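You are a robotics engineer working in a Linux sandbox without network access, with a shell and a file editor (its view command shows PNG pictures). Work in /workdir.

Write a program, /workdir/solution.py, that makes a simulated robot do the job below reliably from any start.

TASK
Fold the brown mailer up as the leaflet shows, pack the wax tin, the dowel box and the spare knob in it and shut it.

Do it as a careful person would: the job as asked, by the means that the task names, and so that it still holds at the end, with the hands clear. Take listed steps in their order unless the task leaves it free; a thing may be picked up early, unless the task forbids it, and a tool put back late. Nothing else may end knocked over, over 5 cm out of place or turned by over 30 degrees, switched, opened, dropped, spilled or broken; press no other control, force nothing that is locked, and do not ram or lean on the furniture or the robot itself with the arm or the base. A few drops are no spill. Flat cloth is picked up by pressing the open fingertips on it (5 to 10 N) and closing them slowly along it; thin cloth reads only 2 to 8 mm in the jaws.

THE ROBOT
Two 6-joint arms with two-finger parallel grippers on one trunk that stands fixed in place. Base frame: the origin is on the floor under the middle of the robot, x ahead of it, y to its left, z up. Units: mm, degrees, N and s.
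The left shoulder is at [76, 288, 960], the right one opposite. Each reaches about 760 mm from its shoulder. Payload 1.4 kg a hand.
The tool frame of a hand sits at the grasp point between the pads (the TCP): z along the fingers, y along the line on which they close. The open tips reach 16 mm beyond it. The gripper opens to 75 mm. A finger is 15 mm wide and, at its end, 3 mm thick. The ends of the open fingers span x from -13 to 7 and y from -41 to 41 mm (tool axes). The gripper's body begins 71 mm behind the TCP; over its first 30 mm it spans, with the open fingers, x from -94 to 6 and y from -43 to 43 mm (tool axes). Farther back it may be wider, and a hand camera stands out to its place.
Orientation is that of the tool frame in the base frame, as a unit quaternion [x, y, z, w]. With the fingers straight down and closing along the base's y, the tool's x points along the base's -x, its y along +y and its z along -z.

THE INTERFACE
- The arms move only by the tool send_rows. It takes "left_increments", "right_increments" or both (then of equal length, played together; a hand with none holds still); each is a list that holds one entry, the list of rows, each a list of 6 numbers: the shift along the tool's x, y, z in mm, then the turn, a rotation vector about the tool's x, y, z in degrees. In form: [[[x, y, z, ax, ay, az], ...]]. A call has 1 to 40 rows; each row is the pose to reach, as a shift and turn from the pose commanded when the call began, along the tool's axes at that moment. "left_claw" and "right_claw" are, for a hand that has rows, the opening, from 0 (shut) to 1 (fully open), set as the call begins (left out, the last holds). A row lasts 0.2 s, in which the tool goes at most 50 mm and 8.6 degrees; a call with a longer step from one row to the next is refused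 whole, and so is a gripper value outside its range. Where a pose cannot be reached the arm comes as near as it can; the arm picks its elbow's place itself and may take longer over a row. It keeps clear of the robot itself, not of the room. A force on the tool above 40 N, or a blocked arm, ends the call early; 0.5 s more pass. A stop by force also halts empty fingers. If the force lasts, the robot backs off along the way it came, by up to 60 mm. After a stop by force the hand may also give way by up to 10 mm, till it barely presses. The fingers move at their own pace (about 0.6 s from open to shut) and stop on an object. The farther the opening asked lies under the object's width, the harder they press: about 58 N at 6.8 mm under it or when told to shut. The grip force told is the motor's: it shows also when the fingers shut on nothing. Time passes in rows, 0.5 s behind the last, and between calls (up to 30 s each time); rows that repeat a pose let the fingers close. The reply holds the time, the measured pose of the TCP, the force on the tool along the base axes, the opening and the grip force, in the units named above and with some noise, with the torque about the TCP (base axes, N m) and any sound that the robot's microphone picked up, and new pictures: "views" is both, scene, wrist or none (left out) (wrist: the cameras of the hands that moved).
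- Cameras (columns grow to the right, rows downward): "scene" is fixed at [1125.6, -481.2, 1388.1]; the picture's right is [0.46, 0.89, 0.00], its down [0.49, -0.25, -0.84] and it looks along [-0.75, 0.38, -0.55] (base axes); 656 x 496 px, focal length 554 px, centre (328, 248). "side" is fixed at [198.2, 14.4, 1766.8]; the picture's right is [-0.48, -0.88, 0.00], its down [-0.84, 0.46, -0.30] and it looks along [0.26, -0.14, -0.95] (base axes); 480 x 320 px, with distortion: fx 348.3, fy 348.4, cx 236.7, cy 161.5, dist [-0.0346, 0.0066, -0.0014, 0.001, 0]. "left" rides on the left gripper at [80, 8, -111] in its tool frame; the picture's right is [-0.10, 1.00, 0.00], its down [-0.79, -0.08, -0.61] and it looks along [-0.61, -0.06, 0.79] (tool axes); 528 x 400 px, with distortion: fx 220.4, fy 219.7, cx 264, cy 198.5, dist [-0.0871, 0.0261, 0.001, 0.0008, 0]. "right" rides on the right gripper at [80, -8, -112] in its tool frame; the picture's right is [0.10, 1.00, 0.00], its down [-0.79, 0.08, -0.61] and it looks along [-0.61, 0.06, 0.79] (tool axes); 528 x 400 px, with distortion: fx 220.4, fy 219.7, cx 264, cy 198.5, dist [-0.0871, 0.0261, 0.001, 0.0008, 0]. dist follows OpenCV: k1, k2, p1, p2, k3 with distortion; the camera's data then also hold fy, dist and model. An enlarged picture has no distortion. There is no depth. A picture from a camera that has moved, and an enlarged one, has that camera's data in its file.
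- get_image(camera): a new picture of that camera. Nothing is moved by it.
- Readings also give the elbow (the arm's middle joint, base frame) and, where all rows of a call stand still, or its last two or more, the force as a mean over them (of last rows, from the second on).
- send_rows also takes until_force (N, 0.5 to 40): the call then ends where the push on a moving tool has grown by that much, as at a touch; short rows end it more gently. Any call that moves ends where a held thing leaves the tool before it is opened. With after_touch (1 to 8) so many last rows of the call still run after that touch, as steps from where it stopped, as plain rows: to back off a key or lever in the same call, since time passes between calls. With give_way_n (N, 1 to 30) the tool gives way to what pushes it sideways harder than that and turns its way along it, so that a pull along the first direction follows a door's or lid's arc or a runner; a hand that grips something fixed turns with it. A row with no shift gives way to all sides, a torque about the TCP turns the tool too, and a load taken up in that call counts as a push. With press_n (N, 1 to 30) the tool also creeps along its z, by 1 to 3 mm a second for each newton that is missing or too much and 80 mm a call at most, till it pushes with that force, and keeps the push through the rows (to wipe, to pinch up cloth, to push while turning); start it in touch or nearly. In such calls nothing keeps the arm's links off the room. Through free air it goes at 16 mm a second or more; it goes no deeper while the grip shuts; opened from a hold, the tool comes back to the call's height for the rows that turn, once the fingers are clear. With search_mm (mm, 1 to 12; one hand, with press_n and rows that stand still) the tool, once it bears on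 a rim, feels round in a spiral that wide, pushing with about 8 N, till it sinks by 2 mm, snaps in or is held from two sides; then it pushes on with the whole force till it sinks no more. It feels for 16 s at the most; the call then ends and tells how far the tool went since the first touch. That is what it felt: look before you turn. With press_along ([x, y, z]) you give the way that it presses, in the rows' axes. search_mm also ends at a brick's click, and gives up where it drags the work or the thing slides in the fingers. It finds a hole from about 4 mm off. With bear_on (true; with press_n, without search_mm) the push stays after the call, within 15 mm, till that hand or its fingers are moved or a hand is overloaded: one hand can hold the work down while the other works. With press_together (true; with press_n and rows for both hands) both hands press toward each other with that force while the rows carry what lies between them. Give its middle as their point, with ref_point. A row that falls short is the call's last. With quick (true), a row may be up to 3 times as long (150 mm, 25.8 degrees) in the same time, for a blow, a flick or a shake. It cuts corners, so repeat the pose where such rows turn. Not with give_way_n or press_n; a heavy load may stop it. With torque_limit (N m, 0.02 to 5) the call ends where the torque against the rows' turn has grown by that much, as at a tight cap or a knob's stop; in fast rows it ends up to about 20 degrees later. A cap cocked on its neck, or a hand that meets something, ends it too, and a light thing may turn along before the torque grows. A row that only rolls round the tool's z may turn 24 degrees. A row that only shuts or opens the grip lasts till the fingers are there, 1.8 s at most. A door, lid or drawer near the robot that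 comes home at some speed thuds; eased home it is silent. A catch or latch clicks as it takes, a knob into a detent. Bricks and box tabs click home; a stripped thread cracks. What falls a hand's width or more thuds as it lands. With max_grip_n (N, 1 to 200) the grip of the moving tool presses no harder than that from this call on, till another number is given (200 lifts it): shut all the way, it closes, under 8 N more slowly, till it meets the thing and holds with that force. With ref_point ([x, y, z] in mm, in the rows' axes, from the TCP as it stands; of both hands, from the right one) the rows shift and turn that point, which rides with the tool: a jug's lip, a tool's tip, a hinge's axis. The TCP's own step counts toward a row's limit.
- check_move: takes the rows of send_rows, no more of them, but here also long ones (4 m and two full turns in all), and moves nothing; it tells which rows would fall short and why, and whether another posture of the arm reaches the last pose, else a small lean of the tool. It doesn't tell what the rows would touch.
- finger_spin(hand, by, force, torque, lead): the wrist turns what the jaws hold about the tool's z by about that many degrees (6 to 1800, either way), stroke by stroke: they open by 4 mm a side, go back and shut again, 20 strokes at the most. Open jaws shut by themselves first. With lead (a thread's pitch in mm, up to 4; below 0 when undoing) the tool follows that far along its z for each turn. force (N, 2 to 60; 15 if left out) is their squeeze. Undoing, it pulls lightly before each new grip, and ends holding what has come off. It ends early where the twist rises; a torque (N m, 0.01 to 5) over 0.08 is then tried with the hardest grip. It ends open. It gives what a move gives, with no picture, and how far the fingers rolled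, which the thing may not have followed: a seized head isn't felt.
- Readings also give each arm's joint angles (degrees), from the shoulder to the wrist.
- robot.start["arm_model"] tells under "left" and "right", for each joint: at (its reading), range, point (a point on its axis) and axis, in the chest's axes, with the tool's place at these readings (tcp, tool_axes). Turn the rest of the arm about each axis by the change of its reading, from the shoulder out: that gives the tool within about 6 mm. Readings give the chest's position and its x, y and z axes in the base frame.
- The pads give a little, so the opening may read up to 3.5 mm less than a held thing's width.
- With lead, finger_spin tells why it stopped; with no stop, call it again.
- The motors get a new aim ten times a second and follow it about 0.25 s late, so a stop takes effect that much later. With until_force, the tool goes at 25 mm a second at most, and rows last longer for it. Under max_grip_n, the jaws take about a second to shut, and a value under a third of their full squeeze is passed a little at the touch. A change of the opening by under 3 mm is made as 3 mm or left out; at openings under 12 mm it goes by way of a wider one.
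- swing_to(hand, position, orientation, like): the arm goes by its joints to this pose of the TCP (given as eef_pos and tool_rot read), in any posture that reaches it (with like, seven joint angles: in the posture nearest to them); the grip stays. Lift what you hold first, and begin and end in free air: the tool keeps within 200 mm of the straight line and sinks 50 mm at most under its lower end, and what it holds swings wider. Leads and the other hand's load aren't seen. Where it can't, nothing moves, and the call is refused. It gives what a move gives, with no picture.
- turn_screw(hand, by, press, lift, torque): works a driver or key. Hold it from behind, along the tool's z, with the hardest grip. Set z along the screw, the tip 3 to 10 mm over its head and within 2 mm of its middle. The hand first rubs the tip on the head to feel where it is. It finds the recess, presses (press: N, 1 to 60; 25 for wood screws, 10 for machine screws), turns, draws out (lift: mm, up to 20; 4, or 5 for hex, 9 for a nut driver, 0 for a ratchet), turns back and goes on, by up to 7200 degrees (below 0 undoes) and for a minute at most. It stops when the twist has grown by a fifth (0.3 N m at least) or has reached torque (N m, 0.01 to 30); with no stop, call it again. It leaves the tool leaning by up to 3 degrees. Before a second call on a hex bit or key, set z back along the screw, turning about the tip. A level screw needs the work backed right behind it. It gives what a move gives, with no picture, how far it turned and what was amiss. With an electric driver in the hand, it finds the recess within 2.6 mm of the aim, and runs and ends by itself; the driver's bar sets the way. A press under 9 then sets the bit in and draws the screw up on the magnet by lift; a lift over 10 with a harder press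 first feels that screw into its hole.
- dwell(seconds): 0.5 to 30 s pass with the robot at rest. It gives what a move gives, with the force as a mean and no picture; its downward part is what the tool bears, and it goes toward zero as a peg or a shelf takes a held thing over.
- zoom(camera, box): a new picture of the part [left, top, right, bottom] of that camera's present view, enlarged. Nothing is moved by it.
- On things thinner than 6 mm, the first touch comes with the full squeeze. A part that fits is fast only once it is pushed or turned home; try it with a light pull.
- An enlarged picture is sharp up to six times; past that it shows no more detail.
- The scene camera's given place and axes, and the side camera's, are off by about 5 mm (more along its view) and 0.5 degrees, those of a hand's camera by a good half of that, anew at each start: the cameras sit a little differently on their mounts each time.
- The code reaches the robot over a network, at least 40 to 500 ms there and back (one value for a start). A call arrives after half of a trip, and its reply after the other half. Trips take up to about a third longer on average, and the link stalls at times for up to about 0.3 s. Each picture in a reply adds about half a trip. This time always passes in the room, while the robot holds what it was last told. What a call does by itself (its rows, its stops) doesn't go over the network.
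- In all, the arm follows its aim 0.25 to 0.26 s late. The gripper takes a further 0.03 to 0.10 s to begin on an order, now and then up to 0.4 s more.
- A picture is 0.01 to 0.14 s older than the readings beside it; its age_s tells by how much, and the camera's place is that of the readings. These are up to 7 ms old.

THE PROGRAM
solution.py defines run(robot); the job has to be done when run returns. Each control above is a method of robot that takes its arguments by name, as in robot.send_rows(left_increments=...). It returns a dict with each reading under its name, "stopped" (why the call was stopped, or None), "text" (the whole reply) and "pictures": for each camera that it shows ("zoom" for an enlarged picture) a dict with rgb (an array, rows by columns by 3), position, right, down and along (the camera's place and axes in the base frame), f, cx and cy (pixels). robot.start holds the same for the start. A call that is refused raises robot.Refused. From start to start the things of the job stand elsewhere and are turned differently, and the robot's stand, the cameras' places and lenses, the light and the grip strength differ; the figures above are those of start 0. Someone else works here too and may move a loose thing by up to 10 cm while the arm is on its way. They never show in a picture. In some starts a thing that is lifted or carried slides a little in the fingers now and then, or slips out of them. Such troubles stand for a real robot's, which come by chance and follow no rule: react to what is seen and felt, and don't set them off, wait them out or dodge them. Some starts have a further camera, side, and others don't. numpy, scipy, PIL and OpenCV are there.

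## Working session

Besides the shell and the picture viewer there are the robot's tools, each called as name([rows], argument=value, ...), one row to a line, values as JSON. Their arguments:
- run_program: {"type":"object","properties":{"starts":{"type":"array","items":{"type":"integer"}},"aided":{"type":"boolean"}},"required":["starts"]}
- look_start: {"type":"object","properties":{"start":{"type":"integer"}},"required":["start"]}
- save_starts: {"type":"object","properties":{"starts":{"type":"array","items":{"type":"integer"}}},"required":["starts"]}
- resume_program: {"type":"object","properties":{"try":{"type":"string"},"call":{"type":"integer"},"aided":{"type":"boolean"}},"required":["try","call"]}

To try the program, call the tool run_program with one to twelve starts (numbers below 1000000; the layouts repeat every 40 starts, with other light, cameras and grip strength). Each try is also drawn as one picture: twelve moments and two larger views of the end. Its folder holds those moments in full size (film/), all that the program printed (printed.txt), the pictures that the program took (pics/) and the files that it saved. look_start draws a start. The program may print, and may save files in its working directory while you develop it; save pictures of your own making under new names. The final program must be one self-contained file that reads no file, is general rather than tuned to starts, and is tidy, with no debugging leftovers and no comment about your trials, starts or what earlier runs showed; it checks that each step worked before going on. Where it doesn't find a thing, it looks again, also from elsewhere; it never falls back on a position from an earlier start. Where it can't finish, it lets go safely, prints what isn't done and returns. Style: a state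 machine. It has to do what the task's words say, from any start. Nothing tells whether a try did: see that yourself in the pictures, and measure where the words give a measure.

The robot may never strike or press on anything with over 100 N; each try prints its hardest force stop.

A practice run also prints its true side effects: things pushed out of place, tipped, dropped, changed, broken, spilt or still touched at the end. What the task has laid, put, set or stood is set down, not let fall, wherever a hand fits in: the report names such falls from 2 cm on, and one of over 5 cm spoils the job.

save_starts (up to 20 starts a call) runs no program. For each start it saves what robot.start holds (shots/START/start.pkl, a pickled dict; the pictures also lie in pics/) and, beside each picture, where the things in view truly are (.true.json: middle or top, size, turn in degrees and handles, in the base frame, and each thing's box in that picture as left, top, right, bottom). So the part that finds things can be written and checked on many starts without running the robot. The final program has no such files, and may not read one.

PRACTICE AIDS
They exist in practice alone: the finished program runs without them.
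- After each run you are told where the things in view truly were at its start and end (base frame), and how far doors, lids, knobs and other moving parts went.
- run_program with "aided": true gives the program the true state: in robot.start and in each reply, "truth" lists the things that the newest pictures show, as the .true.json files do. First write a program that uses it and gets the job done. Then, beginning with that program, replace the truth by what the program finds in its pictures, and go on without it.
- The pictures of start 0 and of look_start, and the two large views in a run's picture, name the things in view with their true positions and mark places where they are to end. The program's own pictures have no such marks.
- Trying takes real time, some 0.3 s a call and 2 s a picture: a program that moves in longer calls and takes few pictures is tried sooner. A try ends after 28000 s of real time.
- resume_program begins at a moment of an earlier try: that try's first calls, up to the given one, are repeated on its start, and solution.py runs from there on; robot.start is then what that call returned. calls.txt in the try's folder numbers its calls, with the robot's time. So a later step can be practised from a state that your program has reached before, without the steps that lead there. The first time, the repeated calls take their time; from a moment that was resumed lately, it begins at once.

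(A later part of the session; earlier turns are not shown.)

```bash
cd /workdir; ls; ls src dev | head -100; wc -l src/*.py dev/*.py
```

```text
dev
pics
runs
shots
solution.py
src
start0
dev:
aid.py
cal9.pkl
cal9b.pkl
exp.py
flat.py
geo.py
kin.py
last.sh
lib0.py
lib1.py
m0.png
m1.py
m16.png
m2.py
m24.png
m32.png
m8.png
mk.py
mk.sh
mock.py
mont.py
old
ortho.py
st_walls.pkl
survey.py
t1.py
t2.py
t3.py
t4.py
t5.py
t6.py
t7.py
t8.py
theta9.pkl
v.png
v2.png

src:
10_rig.py
30_steps.py
  291 src/10_rig.py
  207 src/30_steps.py
   74 dev/aid.py
    5 dev/exp.py
   72 dev/flat.py
   14 dev/geo.py
   24 dev/kin.py
  115 dev/lib0.py
   93 dev/lib1.py
    8 dev/m1.py
   15 dev/m2.py
   22 dev/mk.py
  176 dev/mock.py
   13 dev/mont.py
   24 dev/ortho.py
   12 dev/survey.py
   14 dev/t1.py
   21 dev/t2.py
   11 dev/t3.py
   14 dev/t4.py
   25 dev/t5.py
   19 dev/t6.py
   32 dev/t7.py
    5 dev/t8.py
 1306 total
```

```bash
cd /workdir; cat src/10_rig.py
```

```text
"""Folds a roll-end mailer from its flat blank, packs three things in it and shuts it.

Lengths are in mm, angles in degrees and forces in N. The mailer's own frame has its
origin under the middle of the base, y toward the lid and z up.
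"""
from collections import namedtuple

import cv2
import numpy as np
from scipy.spatial.transform import Rotation

X, Y, Z = np.eye(3)
RAD = np.pi / 180
LEFT, RIGHT = HANDS = ('left', 'right')
OTHER = {LEFT: RIGHT, RIGHT: LEFT}
OUTWARD = {LEFT: 1, RIGHT: -1}


class Trouble(Exception):
    """A step did not come out as it should."""


# ------------------------------------------------------------------ geometry

def vec(*parts):
    return np.array(parts, float)


def unit(v):
    return np.asarray(v, float) / np.linalg.norm(v)


def sin(degrees):
    return np.sin(degrees * RAD)


def cos(degrees):
    return np.cos(degrees * RAD)


def wrap(degrees):
    return (degrees + 180) % 360 - 180


def skew(v):
    return np.array([[0, -v[2], v[1]], [v[2], 0, -v[0]], [-v[1], v[0], 0]], float)


def spin(rotation_vector):
    """The matrix of a rotation vector given in degrees."""
    return cv2.Rodrigues(np.asarray(rotation_vector, float) * RAD)[0]


def turn_of(matrix):
    return Rotation.from_matrix(matrix).as_rotvec(degrees=True)


def upright(camera):
    """The hand with its fingers down and its camera toward that bearing."""
    return spin(camera * Z) @ np.diag([1., -1, -1])


def blend(a, b, share):
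    return a[0] + (b[0] - a[0]) * share, a[1] @ spin(turn_of(a[1].T @ b[1]) * share)


class Place:
    """A frame that lies on the table."""

    def __init__(self, x, y, yaw, z=740.):
        self.origin, self.yaw, self.axes = vec(x, y, z), yaw, spin(yaw * Z)

    def at(self, x, y, z=0.):
        return self.origin + self.axes @ vec(x, y, z)

    def along(self, x, y, z=0.):
        return self.axes @ vec(x, y, z)

    def local(self, points):
        return (points - self.origin) @ self.axes

    def hand(self, lean_x, lean_y, camera):
        """A hand that leans toward x, then toward y, with its camera toward that bearing."""
        return self.axes @ spin(-lean_y * X) @ spin(lean_x * Y) @ upright(camera)


# ------------------------------------------------------------------ the arms

TIP = vec(0, 0, 16)
OPEN = 75.
JOINTS = [0, 1, 3, 4, 5, 6]
STIFFNESS = vec(450, 400, 400, 11, 11, 11)  # N m per radian
ERRORS = 24  # joint zeros, arm mount, sag by joint, camera mount; six of each

# Where a point of the hand is to be, and the force that the hand is to meet there.
Aim = namedtuple('Aim', 'at axes force point', defaults=(np.zeros(3), TIP))


class Arm:
    """One arm's kinematics, and how far the real arm lies from what its motors read."""

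    def __init__(self, model, chest):
        self.home = vec(*model['at'])[JOINTS] * RAD
        self.limits = np.array(model['range'])[JOINTS] * RAD
        self.pivots = np.array(model['point'])[JOINTS] + chest
        self.shafts = np.array([unit(model['axis'][k]) for k in JOINTS])
        self.skews = [skew(shaft) for shaft in self.shafts]
        self.tcp = vec(*model['tcp']) + chest
        self.tool = Rotation.from_matrix(np.array(model['tool_axes']).T).as_matrix()
        self.errors = np.zeros(ERRORS)

    def forward(self, q):
        axes, shift = np.eye(3), np.zeros(3)
        pivots, shafts = np.zeros((2, 6, 3))
        for k, (angle, cross) in enumerate(zip(q - self.home, self.skews)):
            pivots[k], shafts[k] = axes @ self.pivots[k] + shift, axes @ self.shafts[k]
            axes = axes + axes @ (np.sin(angle) * cross + (1 - np.cos(angle)) * cross @ cross)
            shift = pivots[k] - axes @ self.pivots[k]
        tcp = axes @ self.tcp + shift
        return tcp, axes @ self.tool, np.vstack([np.cross(shafts, tcp - pivots).T, shafts.T]), pivots

    def inverse(self, tcp, axes, q=None):
        """The joint angles for a pose, and the degrees that are left to the nearest limit."""
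        if q is None:
            wrist = tcp + axes @ vec(-44, 0, -166) - self.pivots[0]
            bearing = np.arctan2(wrist[1], wrist[0]) / RAD
            roll = wrap(np.arctan2(axes[1, 0], axes[0, 0]) / RAD - bearing - 180)
            q = vec(bearing * self.shafts[0, 2], 30, 90, 55, 90, roll * self.shafts[5, 2]) * RAD
        for _ in range(40):
            now, now_axes, jacobian, _ = self.forward(q)
            miss = np.r_[tcp - now, 200 * RAD * turn_of(axes @ now_axes.T)]
            if np.abs(miss).max() < .02:
                return q, min((q - self.limits[:, 0]).min(), (self.limits[:, 1] - q).min()) / RAD
            jacobian[3:] *= 200
            change = np.linalg.solve(jacobian.T @ jacobian + 4 * np.eye(6), jacobian.T @ miss)
            q = q + change * min(1, .5 / np.abs(change).max())
        return q, -99.

    def sensitivity(self, q):
        """How the TCP shifts and turns with each of the arm's own errors."""
        tcp, axes, jacobian, pivots = self.forward(q)
        joints = np.vstack([jacobian[:3] * RAD, jacobian[3:]])
        mount = np.eye(6)
        mount[:3, 3:] = -skew(tcp - self.pivots[0]) * RAD
        weight = tcp + axes @ vec(-30, 0, -110)
        load = (jacobian[3:].T * np.cross(weight - pivots, -Z)).sum(1) / 100
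        return np.hstack([joints, mount, joints * load])

    def error(self, q):
        error = self.sensitivity(q) @ self.errors[:18]
        return error[:3], spin(error[3:])

    def command(self, tcp, axes, force, moment, q):
        """The pose to ask for, so that the hand truly comes to this one against that load."""
        q, _ = self.inverse(tcp, axes, q)
        shift, twist = self.error(q)
        tcp, axes = tcp - shift, twist.T @ axes
        q, margin = self.inverse(tcp, axes, q)
        if margin < 0:
            raise Trouble(f'a hand cannot reach {tcp.round()}')
        if force.any():
            give = self.forward(q)[2].T @ np.r_[force, moment] / 1000 / STIFFNESS
            tcp, axes = self.forward(q - give)[:2]
        return tcp, axes, q


class Rig:
    """The robot, moved and read in true poses."""

    def __init__(self, robot):
        self.robot, self.reading = robot, robot.start
        chest = vec(*robot.start['chest position'])
        self.arms = {hand: Arm(robot.start['arm_model'][hand], chest) for hand in HANDS}
        self.sent, self.goal = {}, {}
        for hand in HANDS:
            self.settle(hand)

    def call(self, control, **arguments):
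        reply = getattr(self.robot, control)(**arguments)
        if 'left_eef_pos' in reply:
            self.reading = reply
        return reply

    def joints(self, hand):
        return vec(*self.reading[hand + '_joint angles'])[JOINTS] * RAD

    def width(self, hand):
        return self.reading[hand + '_gripper_width']

    def force(self, hand):
        return vec(*self.reading[hand + '_force'])

    def read_pose(self, hand):
        return (vec(*self.reading[hand + '_eef_pos']),
                Rotation.from_quat(self.reading[hand + '_tool_rot']).as_matrix())

    def pose(self, hand):
        tcp, axes = self.read_pose(hand)
        shift, twist = self.arms[hand].error(self.joints(hand))
        return tcp + shift, twist @ axes

    def here(self, hand, point=TIP):
        tcp, axes = self.pose(hand)
        return Aim(tcp + axes @ point, axes, point=point)

    def settle(self, hand):
        """Takes the measured pose as the commanded one, as the robot does after a stop."""
        self.sent[hand], self.goal[hand] = self.read_pose(hand), self.here(hand)

    def reaches(self, hand, aims):
        """The least margin to a joint's limit over these aims."""
        q, least = None, 180
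        for aim in aims:
            q, margin = self.arms[hand].inverse(aim.at - aim.axes @ aim.point, aim.axes, q)
            least = min(least, margin)
        return least

    def swing(self, hand, aim, width=None):
        """Goes to the aim through free air, by the joints."""
        arm, none = self.arms[hand], np.zeros(3)
        tcp, axes, q = arm.command(aim.at - aim.axes @ aim.point, aim.axes, none, none, None)
        start, q0 = self.here(hand, aim.point).at, self.joints(hand)
        way = []
        for share in np.linspace(0, 1, 11)[1:]:
            way.append(Aim(start + (aim.at - start) * share, arm.forward(q0 + (q - q0) * share)[1], point=aim.point))
        self.go(hand, *way[:-1], aim, width=width, step=45, turn=8)

    def move(self, ways, widths={}, step=30, turn=6, hold=0, **options):
        """Leads each hand through its aims, both in step, and sets the jaws as it begins."""
        legs = max(map(len, ways.values()))
        ways = {hand: [self.goal[hand]] + way + way[-1:] * (legs - len(way)) for hand, way in ways.items()}
        rows = {hand: [self.sent[hand]] for hand in ways}
        q = {hand: self.joints(hand) for hand in ways}
        for leg in range(legs):
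            ends, count = {}, 1
            for hand, way in ways.items():
                a, b = way[leg:leg + 2]
                start = a.at + a.axes @ (b.point - a.point)
                ends[hand] = (start, a.axes), (b.at, b.axes)
                count = max(count, np.linalg.norm(b.at - start) / step,
                            np.linalg.norm(turn_of(a.axes.T @ b.axes)) / turn)
            for share in np.linspace(0, 1, int(np.ceil(count)) + 1)[1:]:
                poses = {}
                for hand, way in ways.items():
                    a, b = way[leg:leg + 2]
                    at, axes = blend(*ends[hand], share)
                    force, lever = a.force + (b.force - a.force) * share, axes @ b.point
                    *poses[hand], q[hand] = self.arms[hand].command(
                        at - lever, axes, force, np.cross(lever, force), q[hand])
                self.append_rows(rows, poses)
        for hand, way in ways.items():
            self.goal[hand] = way[-1]
            rows[hand] = rows[hand][1:] + rows[hand][-1:] * hold
        options.update({hand + '_claw': float(np.clip(width / OPEN, 0, 1)) for hand, width in widths.items()})
        self.play(rows, options)

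    @staticmethod
    def append_rows(rows, poses):
        """Adds a pose for each hand, in as many rows as the longest step takes."""
        last = {hand: rows[hand][-1] for hand in poses}
        count = max(max(np.linalg.norm(pose[0] - last[hand][0]) / 48,
                        np.linalg.norm(turn_of(last[hand][1].T @ pose[1])) / 8.3) for hand, pose in poses.items())
        for share in np.linspace(0, 1, int(count) + 2)[1:]:
            for hand, pose in poses.items():
                rows[hand].append(blend(last[hand], pose, share))

    def play(self, rows, options):
        for first in range(0, max(map(len, rows.values())), 40):
            for hand, poses in rows.items():
                tcp, axes = self.sent[hand]
                options[hand + '_increments'] = [[np.r_[(at - tcp) @ axes, turn_of(axes.T @ to)].tolist()
                                                  for at, to in poses[first:first + 40]]]
                self.sent[hand] = poses[first:first + 40][-1]
            reply = self.call('send_rows', **options)
            short = 'out of reach' in reply['text'] or 'passed its limit' in reply['text']
            if short or reply['stopped']:
                for hand in rows:
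                    self.settle(hand)
                raise Trouble('a move fell short' if short else f'a move was stopped ({reply["stopped"]})')

    def go(self, hand, *aims, width=None, **options):
        self.move({hand: list(aims) or [self.goal[hand]]}, {} if width is None else {hand: width}, **options)

    def grip(self, hand, width, force=200, hold=3):
        self.go(hand, width=width, hold=hold, max_grip_n=force)

    def shift(self, hand, by, **options):
        self.go(hand, self.goal[hand]._replace(at=self.goal[hand].at + by, force=np.zeros(3)), **options)

    def park(self, hand):
        self.swing(hand, Aim(vec(260, 470 * OUTWARD[hand], 930), upright(180)))
```

```bash
cd /workdir; cat src/30_steps.py; cat dev/aid.py; cat dev/mk.sh; cat dev/exp.py
```

```text
# ------------------------------------------------------------------ folding

PRY_X = 30  # where along the front wall the first fold is made
GRIP_DEPTH = 28  # how far from its crease the fingertips hold the front wall


def side_of(box, hand):
    """The sign of the mailer's x on this hand's side of the robot."""
    return 1 if box.axes[1, 0] * OUTWARD[hand] > 0 else -1


def bearing(side, degrees):
    """A bearing that is given for the mailer's +x side, mirrored to this side."""
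    return degrees if side > 0 else 180 - degrees


def on_front(box, x, angle, side, lean=0, crease=(-56, .8), force=np.zeros(3), depth=GRIP_DEPTH):
    """The hand in the plane of the front wall, when that stands at this angle."""
    return Aim(box.at(x, crease[0] - depth * cos(angle), crease[1] + depth * sin(angle)),
               box.hand(side * lean, angle - 90, bearing(side, 0)), force)


def back_off(rig, hand, by, width=None):
    """Draws the fingers back along their own line."""
    rig.shift(hand, -by * rig.goal[hand].axes[:, 2], width=width)


def take_front(rig, hand, box, x, angle, lean=0):
    """Pinches the standing front wall from above, sets it upright and tells how high it is held."""
    held = on_front(box, x, 90, side_of(box, hand), lean)
    astride = held._replace(at=held.at + box.along(0, -36 * cos(angle), -GRIP_DEPTH * (1 - sin(angle))))
    above = astride._replace(at=astride.at - 60 * astride.axes[:, 2])
    rig.swing(hand, above._replace(at=above.at + 20 * Z))
    rig.go(hand, above, astride, width=50)
    rig.grip(hand, 0)
    rig.go(hand, held._replace(force=9 * Z), hold=1)
    depth = box.local(rig.here(hand).at)[2] - .8
    rig.goal[hand] = on_front(box, x, 90, side_of(box, hand), lean, depth=depth)
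    return depth


def let_go(rig, hand, width=25):
    rig.go(hand, rig.goal[hand]._replace(force=np.zeros(3)), width=width, hold=2)
    back_off(rig, hand, 60)


def press_down(rig, hand, at, axes, width, force=14):
    rig.swing(hand, Aim(at + 90 * Z, axes), width)
    rig.go(hand, Aim(at + 8 * Z, axes), Aim(at, axes), Aim(at, axes, force * Z))


def lift_off(rig, hand, height=90):
    rig.go(hand, rig.goal[hand]._replace(force=np.zeros(3)),
           rig.goal[hand]._replace(at=rig.goal[hand].at + height * Z, force=np.zeros(3)))


def drag(rig, places, spots, press=10):
    """Slides the flat blank through these places under a fingertip of each hand."""
    ways = {}
    for hand, spot in spots.items():
        points = [place.at(*spot, 1.6) for place in places]
        axes = upright(125 * OUTWARD[hand])
        steps = np.diff(points, axis=0)
        ways[hand] = [Aim(point, axes, press * (Z - .55 * step / max(np.linalg.norm(step), 2)))
                      for point, step in zip(points[1:], steps)] + [Aim(points[-1], axes, press * Z)]
        press_down(rig, hand, points[0], axes, 0, press)
    rig.move(ways, step=15)
    rig.move({hand: [way[-1]._replace(force=np.zeros(3)), Aim(way[-1].at + 90 * Z, way[-1].axes)]
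              for hand, way in ways.items()})


def between(start, end, spot=(0, 0)):
    """Places from start to end, over which that spot of the mailer goes straight."""
    turn, first, last = wrap(end.yaw - start.yaw), start.at(*spot), end.at(*spot)
    count = 2 + int(max(abs(turn) / 6, np.linalg.norm(last - first) / 15))
    return [placed(spot, first + (last - first) * share, start.yaw + turn * share)
            for share in np.linspace(0, 1, count)]


def placed(spot, at, yaw):
    """The place that has this spot of the mailer at that point."""
    return Place(*(at[:2] - (spin(yaw * Z) @ vec(*spot, 0))[:2]), yaw)


def pry_front(rig, hand, box):
    """Clamps the flat front wall between its crease and its edge and levers the edge up."""
    side = side_of(box, hand)
    tilted = lambda lean: box.hand(0, lean, bearing(side, 0))
    press_down(rig, hand, box.at(side * PRY_X, -74, .8), tilted(-2), OPEN, 24)
    rig.grip(hand, 0, force=14, hold=5)
    inner = vec(0, -side * rig.width(hand) / 2, 16)
    pivot = rig.here(hand, inner).at * vec(1, 1, 0) + box.at(0, 0, 1.6) * Z
    for lean in (0, 10, 17, 24, 31, 40):
        rig.go(hand, Aim(pivot, tilted(lean), 28 * Z, inner), turn=4)
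        if rig.width(hand) < 40:
            break
    rig.go(hand, Aim(pivot + 12 * Z, tilted(lean), point=inner), width=OPEN)
    rig.go(hand, Aim(box.at(side * PRY_X, -80, 60), tilted(0)))


def push_front_up(rig, hand, box):
    """One finger holds the base down while the other pushes the half raised wall over."""
    side = side_of(box, hand)
    tilted = lambda lean: box.hand(0, lean, bearing(side, 0))
    press_down(rig, hand, box.at(side * PRY_X, -74, .8), tilted(0), OPEN, 21)
    rig.grip(hand, 0, force=7, hold=5)
    inner = vec(0, -side * rig.width(hand) / 2, 16)
    pivot = rig.here(hand, inner).at * vec(1, 1, 0) + box.at(0, 0, 1.6) * Z
    rig.go(hand, *[Aim(pivot, tilted(lean), 24 * Z, inner) for lean in (2, 25)], turn=4)
    rig.go(hand, Aim(pivot, tilted(38), 24 * Z, inner), max_grip_n=16, width=0, turn=4, hold=4)
    tip = rig.here(hand).at
    rig.go(hand, Aim(tip + 3 * Z, tilted(38)), Aim(tip + 3 * Z, tilted(0)))
    rig.go(hand, Aim(tip + box.along(0, -6, 20), tilted(0)), width=45)
    lift_off(rig, hand, 50)


def fold_walls(rig, hand, box, angle):
    """Creases the front wall well over, then tips the base over the back wall and down again."""
    side, helper = side_of(box, hand), OTHER[hand]
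    x = side * PRY_X
    depth = take_front(rig, hand, box, x, angle)

    def tipped(base, wall, press=0.):
        crease = 56 - 112 * cos(min(base, 115)), .8 + 112 * sin(base)
        return on_front(box, x, wall, side, crease=crease, force=press * Z, depth=depth)

    rig.go(hand, *[tipped(0, wall, 3) for wall in range(100, 151, 10)], hold=1)
    rig.go(hand, *[tipped(0, wall) for wall in range(140, 89, -10)])
    press_down(rig, helper, box.at(-side * 62, 86, 1.6), box.hand(-side * 25, 38, bearing(-side, 0)), 0, 16)
    rig.go(hand, tipped(15, 90), tipped(30, 90), tipped(45, 90), tipped(60, 92, 2), tipped(75, 96, 5),
           tipped(90, 103, 8), tipped(110, 115, 11))
    pin = rig.goal[helper]._replace(force=np.zeros(3))
    away = [pin._replace(at=pin.at + box.along(-side * out, back, up))
            for out, back, up in ((0, 3, 6), (30, 25, 25), (110, 50, 50))]
    rig.move({hand: [tipped(112, 117, 12), tipped(118, 121, 11), tipped(122, 124, 10)], helper: away})
    rig.park(helper)
    rig.go(hand, tipped(130, 129, 8), tipped(140, 135, 7), tipped(150, 140, 6), hold=1)
    rig.go(hand, *[tipped(base, wall) for base, wall in (
        (135, 133), (115, 120), (100, 110), (80, 100), (60, 95), (40, 95), (20, 95), (0, 102), (0, 90))])
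    return box


def carry(rig, hand, box, to):
    """Slides the mailer by the held front wall to another place."""
    aim = rig.goal[hand]
    at, axes = box.local(aim.at), box.axes.T @ aim.axes
    rig.go(hand, *[Aim(place.at(*at), place.axes @ axes) for place in between(box, to)[1:]])
    return to


def fold_ears(rig, hand, box, walls):
    """Pushes the two ears on this hand's side round, while the other hand holds the blank."""
    side, helper = side_of(box, hand), OTHER[hand]
    press_down(rig, helper, box.at(-side * 124, -5, 1.6), box.hand(-side * 12, 0, bearing(-side, 0)), 50)

    def behind_ear(end, angle, pose, reach=38, gap=5):
        wall = walls[end]
        hinge = vec(side * 93.4, end * (56 + 14 * cos(wall)), 14 * sin(wall))
        inward = vec(0, -end * sin(wall), cos(wall))
        along = side * cos(angle) * X + sin(angle) * inward
        behind = side * sin(angle) * X - cos(angle) * inward
        at = (hinge + reach * along + gap * behind) * vec(1, 1, 0) + 14 * Z
        return Aim(box.at(*at), box.hand(side * pose[0], pose[1], bearing(side, pose[2])))

    poses = {-1: [(-35, (36, -12, 0)), (60, (38, -5, 0)), (155, (30, 8, 0))],
             1: [(-35, (45, 0, -90)), (70, (45, -8, -80)), (155, (25, -22, -15))]}
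    for end, keys in poses.items():
        pose_at = lambda angle: [np.interp(angle, [key[0] for key in keys], [key[1][k] for key in keys]) for k in range(3)]
        way = [behind_ear(end, angle, pose_at(angle)) for angle in range(-35, 156, 10)]
        beside = way[0].at + box.along(side * 45, 0)
        rig.swing(hand, way[0]._replace(at=beside + 80 * Z))
        rig.go(hand, way[0]._replace(at=beside), *way, width=0, hold=1)
        rig.go(hand, *way[-2:-8:-1], way[-7]._replace(at=way[-7].at + box.along(side * 70, 0, 90)))
    lift_off(rig, helper)


def roll_side(rig, hand, box, front):
    """Raises the side panel on this hand's side, rolls it over the ears and pinches it home."""
    side, helper = side_of(box, hand), OTHER[hand]
    take_front(rig, helper, box, -side * 45, front, lean=25)
    level = rig.goal[helper]
    edge, roll = box.at(-side * 95.7, 0), spin(box.along(0, -side * 9))
    rig.go(helper, level, Aim(edge + roll @ (level.at - edge), roll @ level.axes))
    pose = lambda outward, forward: box.hand(side * outward, -forward, bearing(side, -90))

    def under(outer, rolled, axes, reach=35):
        parts = (54.1, outer), (4.8, outer + rolled / 2), (reach, outer + rolled), (4, outer + rolled - 90)
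        return Aim(box.at(side * (95.7 + sum(size * cos(angle) for size, angle in parts)), -8,
                          sum(size * sin(angle) for size, angle in parts)), axes)

    rig.swing(hand, Aim(box.at(side * 240, -8, 90), pose(42, 0)))
    rig.go(hand, Aim(box.at(side * 235, -8, 12), pose(42, 0)), Aim(box.at(side * 183, -8, 12), pose(42, 0)), width=0)
    rig.move({hand: [under(22, 6, pose(42, 0))], helper: [level]})
    rig.go(helper, level._replace(force=10 * Z))
    rig.go(hand, under(35, 12, pose(42, 5)), under(50, 20, pose(38, 15)), under(65, 25, pose(28, 22)),
           under(78, 28, pose(15, 25)))
    rig.go(hand, width=OPEN, hold=3)
    astride = lambda x, z: Aim(box.at(side * x, -5, z), pose(0, 25))
    rig.go(hand, astride(97, 74), astride(93, 60), astride(93, 25), step=12)
    rig.grip(hand, 0, hold=5)
    rig.go(hand, astride(93, 25), width=16, hold=2)
    rig.go(hand, astride(93, 10))
    rig.grip(hand, 0)
    let_go(rig, hand, 40)
    let_go(rig, helper)


# ================= dev overlay
import sys, pickle, os
np.set_printoptions(precision=1, suppress=True, linewidth=220)
MOCK = 'mujoco' in sys.modules
LOG = sys.stdout if MOCK else open('log.txt', 'w')
def log(*a): print(*a, file=LOG, flush=True)
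SHORT = lambda n: ''.join(w[0] for w in n.split()) if ' ' in n else n
class Dev:
    n = 0; truth = {}; saved = {}; quiet = False; extra = {}; side = True; said = {}
_call, _play = Rig.call, Rig.play
def take(r):
    for t in r.get('truth') or []: Dev.truth[t['name'].replace('brown mailer ', '')] = dict(t, n=Dev.n)
def call(s, control, **k):
    r = _call(s, control, **k); Dev.n += 1; take(r)
    if control == 'send_rows':
        x = [l for l in r['text'].split('\n') if l and not l.startswith(('left_', 'right_', 'chest', 'clock', 'left joints', 'right joints', 'stops so', 'stopped'))]
        if x or r['stopped']: log('   text', r['stopped'] or '', *x)
    save(s); return r
def save(s):
    if MOCK: return
    Dev.saved[Dev.n] = pickle.dumps((s.sent, {h: tuple(g) for h, g in s.goal.items()}, {k: v for k, v in s.reading.items() if k not in ('pictures', 'text', 'truth')}, Dev.truth, {h: a.errors for h, a in s.arms.items()}, Dev.extra))
    with open('state.pkl', 'ab') as f: pickle.dump((Dev.n, Dev.saved[Dev.n]), f)
def state(full=False):
    m = Dev.truth.get('brown mailer'); out = '%d,%d,%d,%d' % (*m['centre'], m['yaw']) if m else ''
    for n, t in Dev.truth.items():
        if 'now' in t and (abs(t['now']-Dev.said.get(n, 0)) > 1.5 or full and abs(t['now']) > 1.5):
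            out += ' %s%s%.0f' % (SHORT(n), '=' if t['n'] == Dev.n else '~', t['now']); Dev.said[n] = t['now']
    return out
def play(s, rows, o):
    f = sys._getframe(1)
    while f.f_code.co_name in ('move', 'go', 'grip', 'shift', 'swing', 'park', 'press_down', 'lift_off', 'back_off', 'let_go', 'take_front'): last = f.f_code.co_name; f = f.f_back
    tag = '%s.%s' % (f.f_code.co_name[:10], last)
    try: _play(s, rows, o)
    finally:
        if not MOCK and Dev.side and last not in ('swing', 'park'): s.call('get_image', camera=Dev.side if isinstance(Dev.side, str) else 'side')
        if not Dev.quiet and last not in ('swing', 'park'):
            log(Dev.n, tag, *['%s w%.0f e%s F%s' % (h[0], s.width(h), (s.here(h, s.goal[h].point).at-s.goal[h].at).round().astype(int), s.force(h).round().astype(int)) for h in rows], state())
            if MOCK: s.robot.snap('%d %s' % (Dev.n, tag))
Rig.call, Rig.play = call, play
def true_box(): m = Dev.truth['brown mailer']; return Place(*m['centre'][:2], m['yaw'])
def hinge(n): return Dev.truth[n]['now']
def peek(rig, *cams):
    for c in cams or ('side', 'scene'): rig.call('get_image', camera=c)
    log(Dev.n, 'LOOK', state(True)); return true_box()
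def zoom(rig, P, w, cam='scene'):
    if MOCK: return
    p = rig.call('get_image', camera=cam)['pictures'][cam]; d = P-p['position']; z = d@p['along']; H, W = p['rgb'].shape[:2]
    u = p['f']*d@p['right']/z+p['cx']; v = p['f']*d@p['down']/z+p['cy']; h = w*p['f']/z/2
    rig.call('zoom', camera=cam, box=[int(max(0, u-h)), int(max(0, v-.75*h)), int(min(W, u+h)), int(min(H, v+.75*h))])
def begin(robot, start=None):
    take(robot.start); rig = Rig(robot)
    if start is not None:
        for h, e in pickle.load(open(f'/workdir/dev/theta{start}.pkl', 'rb')).items(): rig.arms[h].errors = e
    return rig
def resume(robot, run, n):
    with open(f'/workdir/runs/{run}/state.pkl', 'rb') as f:
        while True:
            try: k, b = pickle.load(f)
            except EOFError: break
            if k == n: got = b
    sent, goal, reading, Dev.truth, errors, Dev.extra = pickle.loads(got); Dev.n = n
    if 'left_eef_pos' not in robot.start: robot.start.update(reading)
    robot.start['arm_model'] = pickle.load(open('/workdir/shots/%d/start.pkl' % (int(run.split('start')[1]) % 40), 'rb'))['arm_model']
    rig = Rig(robot); take(robot.start); rig.sent, rig.goal = sent, {h: Aim(*g) for h, g in goal.items()}
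    for h in errors: rig.arms[h].errors = errors[h]
    return rig
def guard(f):
    def g(robot):
        try: f(robot)
        except Exception as e:
            import traceback; log(''.join('%s:%d ' % (t.name, t.lineno) for t in traceback.extract_tb(e.__traceback__)), repr(e))
    return g
cd /workdir; (cat src/*.py dev/aid.py dev/exp.py; echo "run=guard(run)") > solution.py; mkdir -p dev/old; cp dev/exp.py dev/old/exp_$(ls -d runs/* | sort -V | tail -1 | cut -c6-8)_next.py
def run(robot):
    rig=resume(robot,'033_start9',13); box=true_box(); spot=(0,46)
    drag(rig,between(box,placed(spot,vec(318,102),20),spot),{LEFT:(0,235),RIGHT:(30,-85)}); box=peek(rig)
    drag(rig,between(box,placed(spot,vec(318,102),100),spot),{LEFT:(185,0),RIGHT:(-185,0)},16); box=peek(rig)
    drag(rig,between(box,Place(410,110,100),spot),{LEFT:(125,0),RIGHT:(-185,0)},6); box=peek(rig)
```

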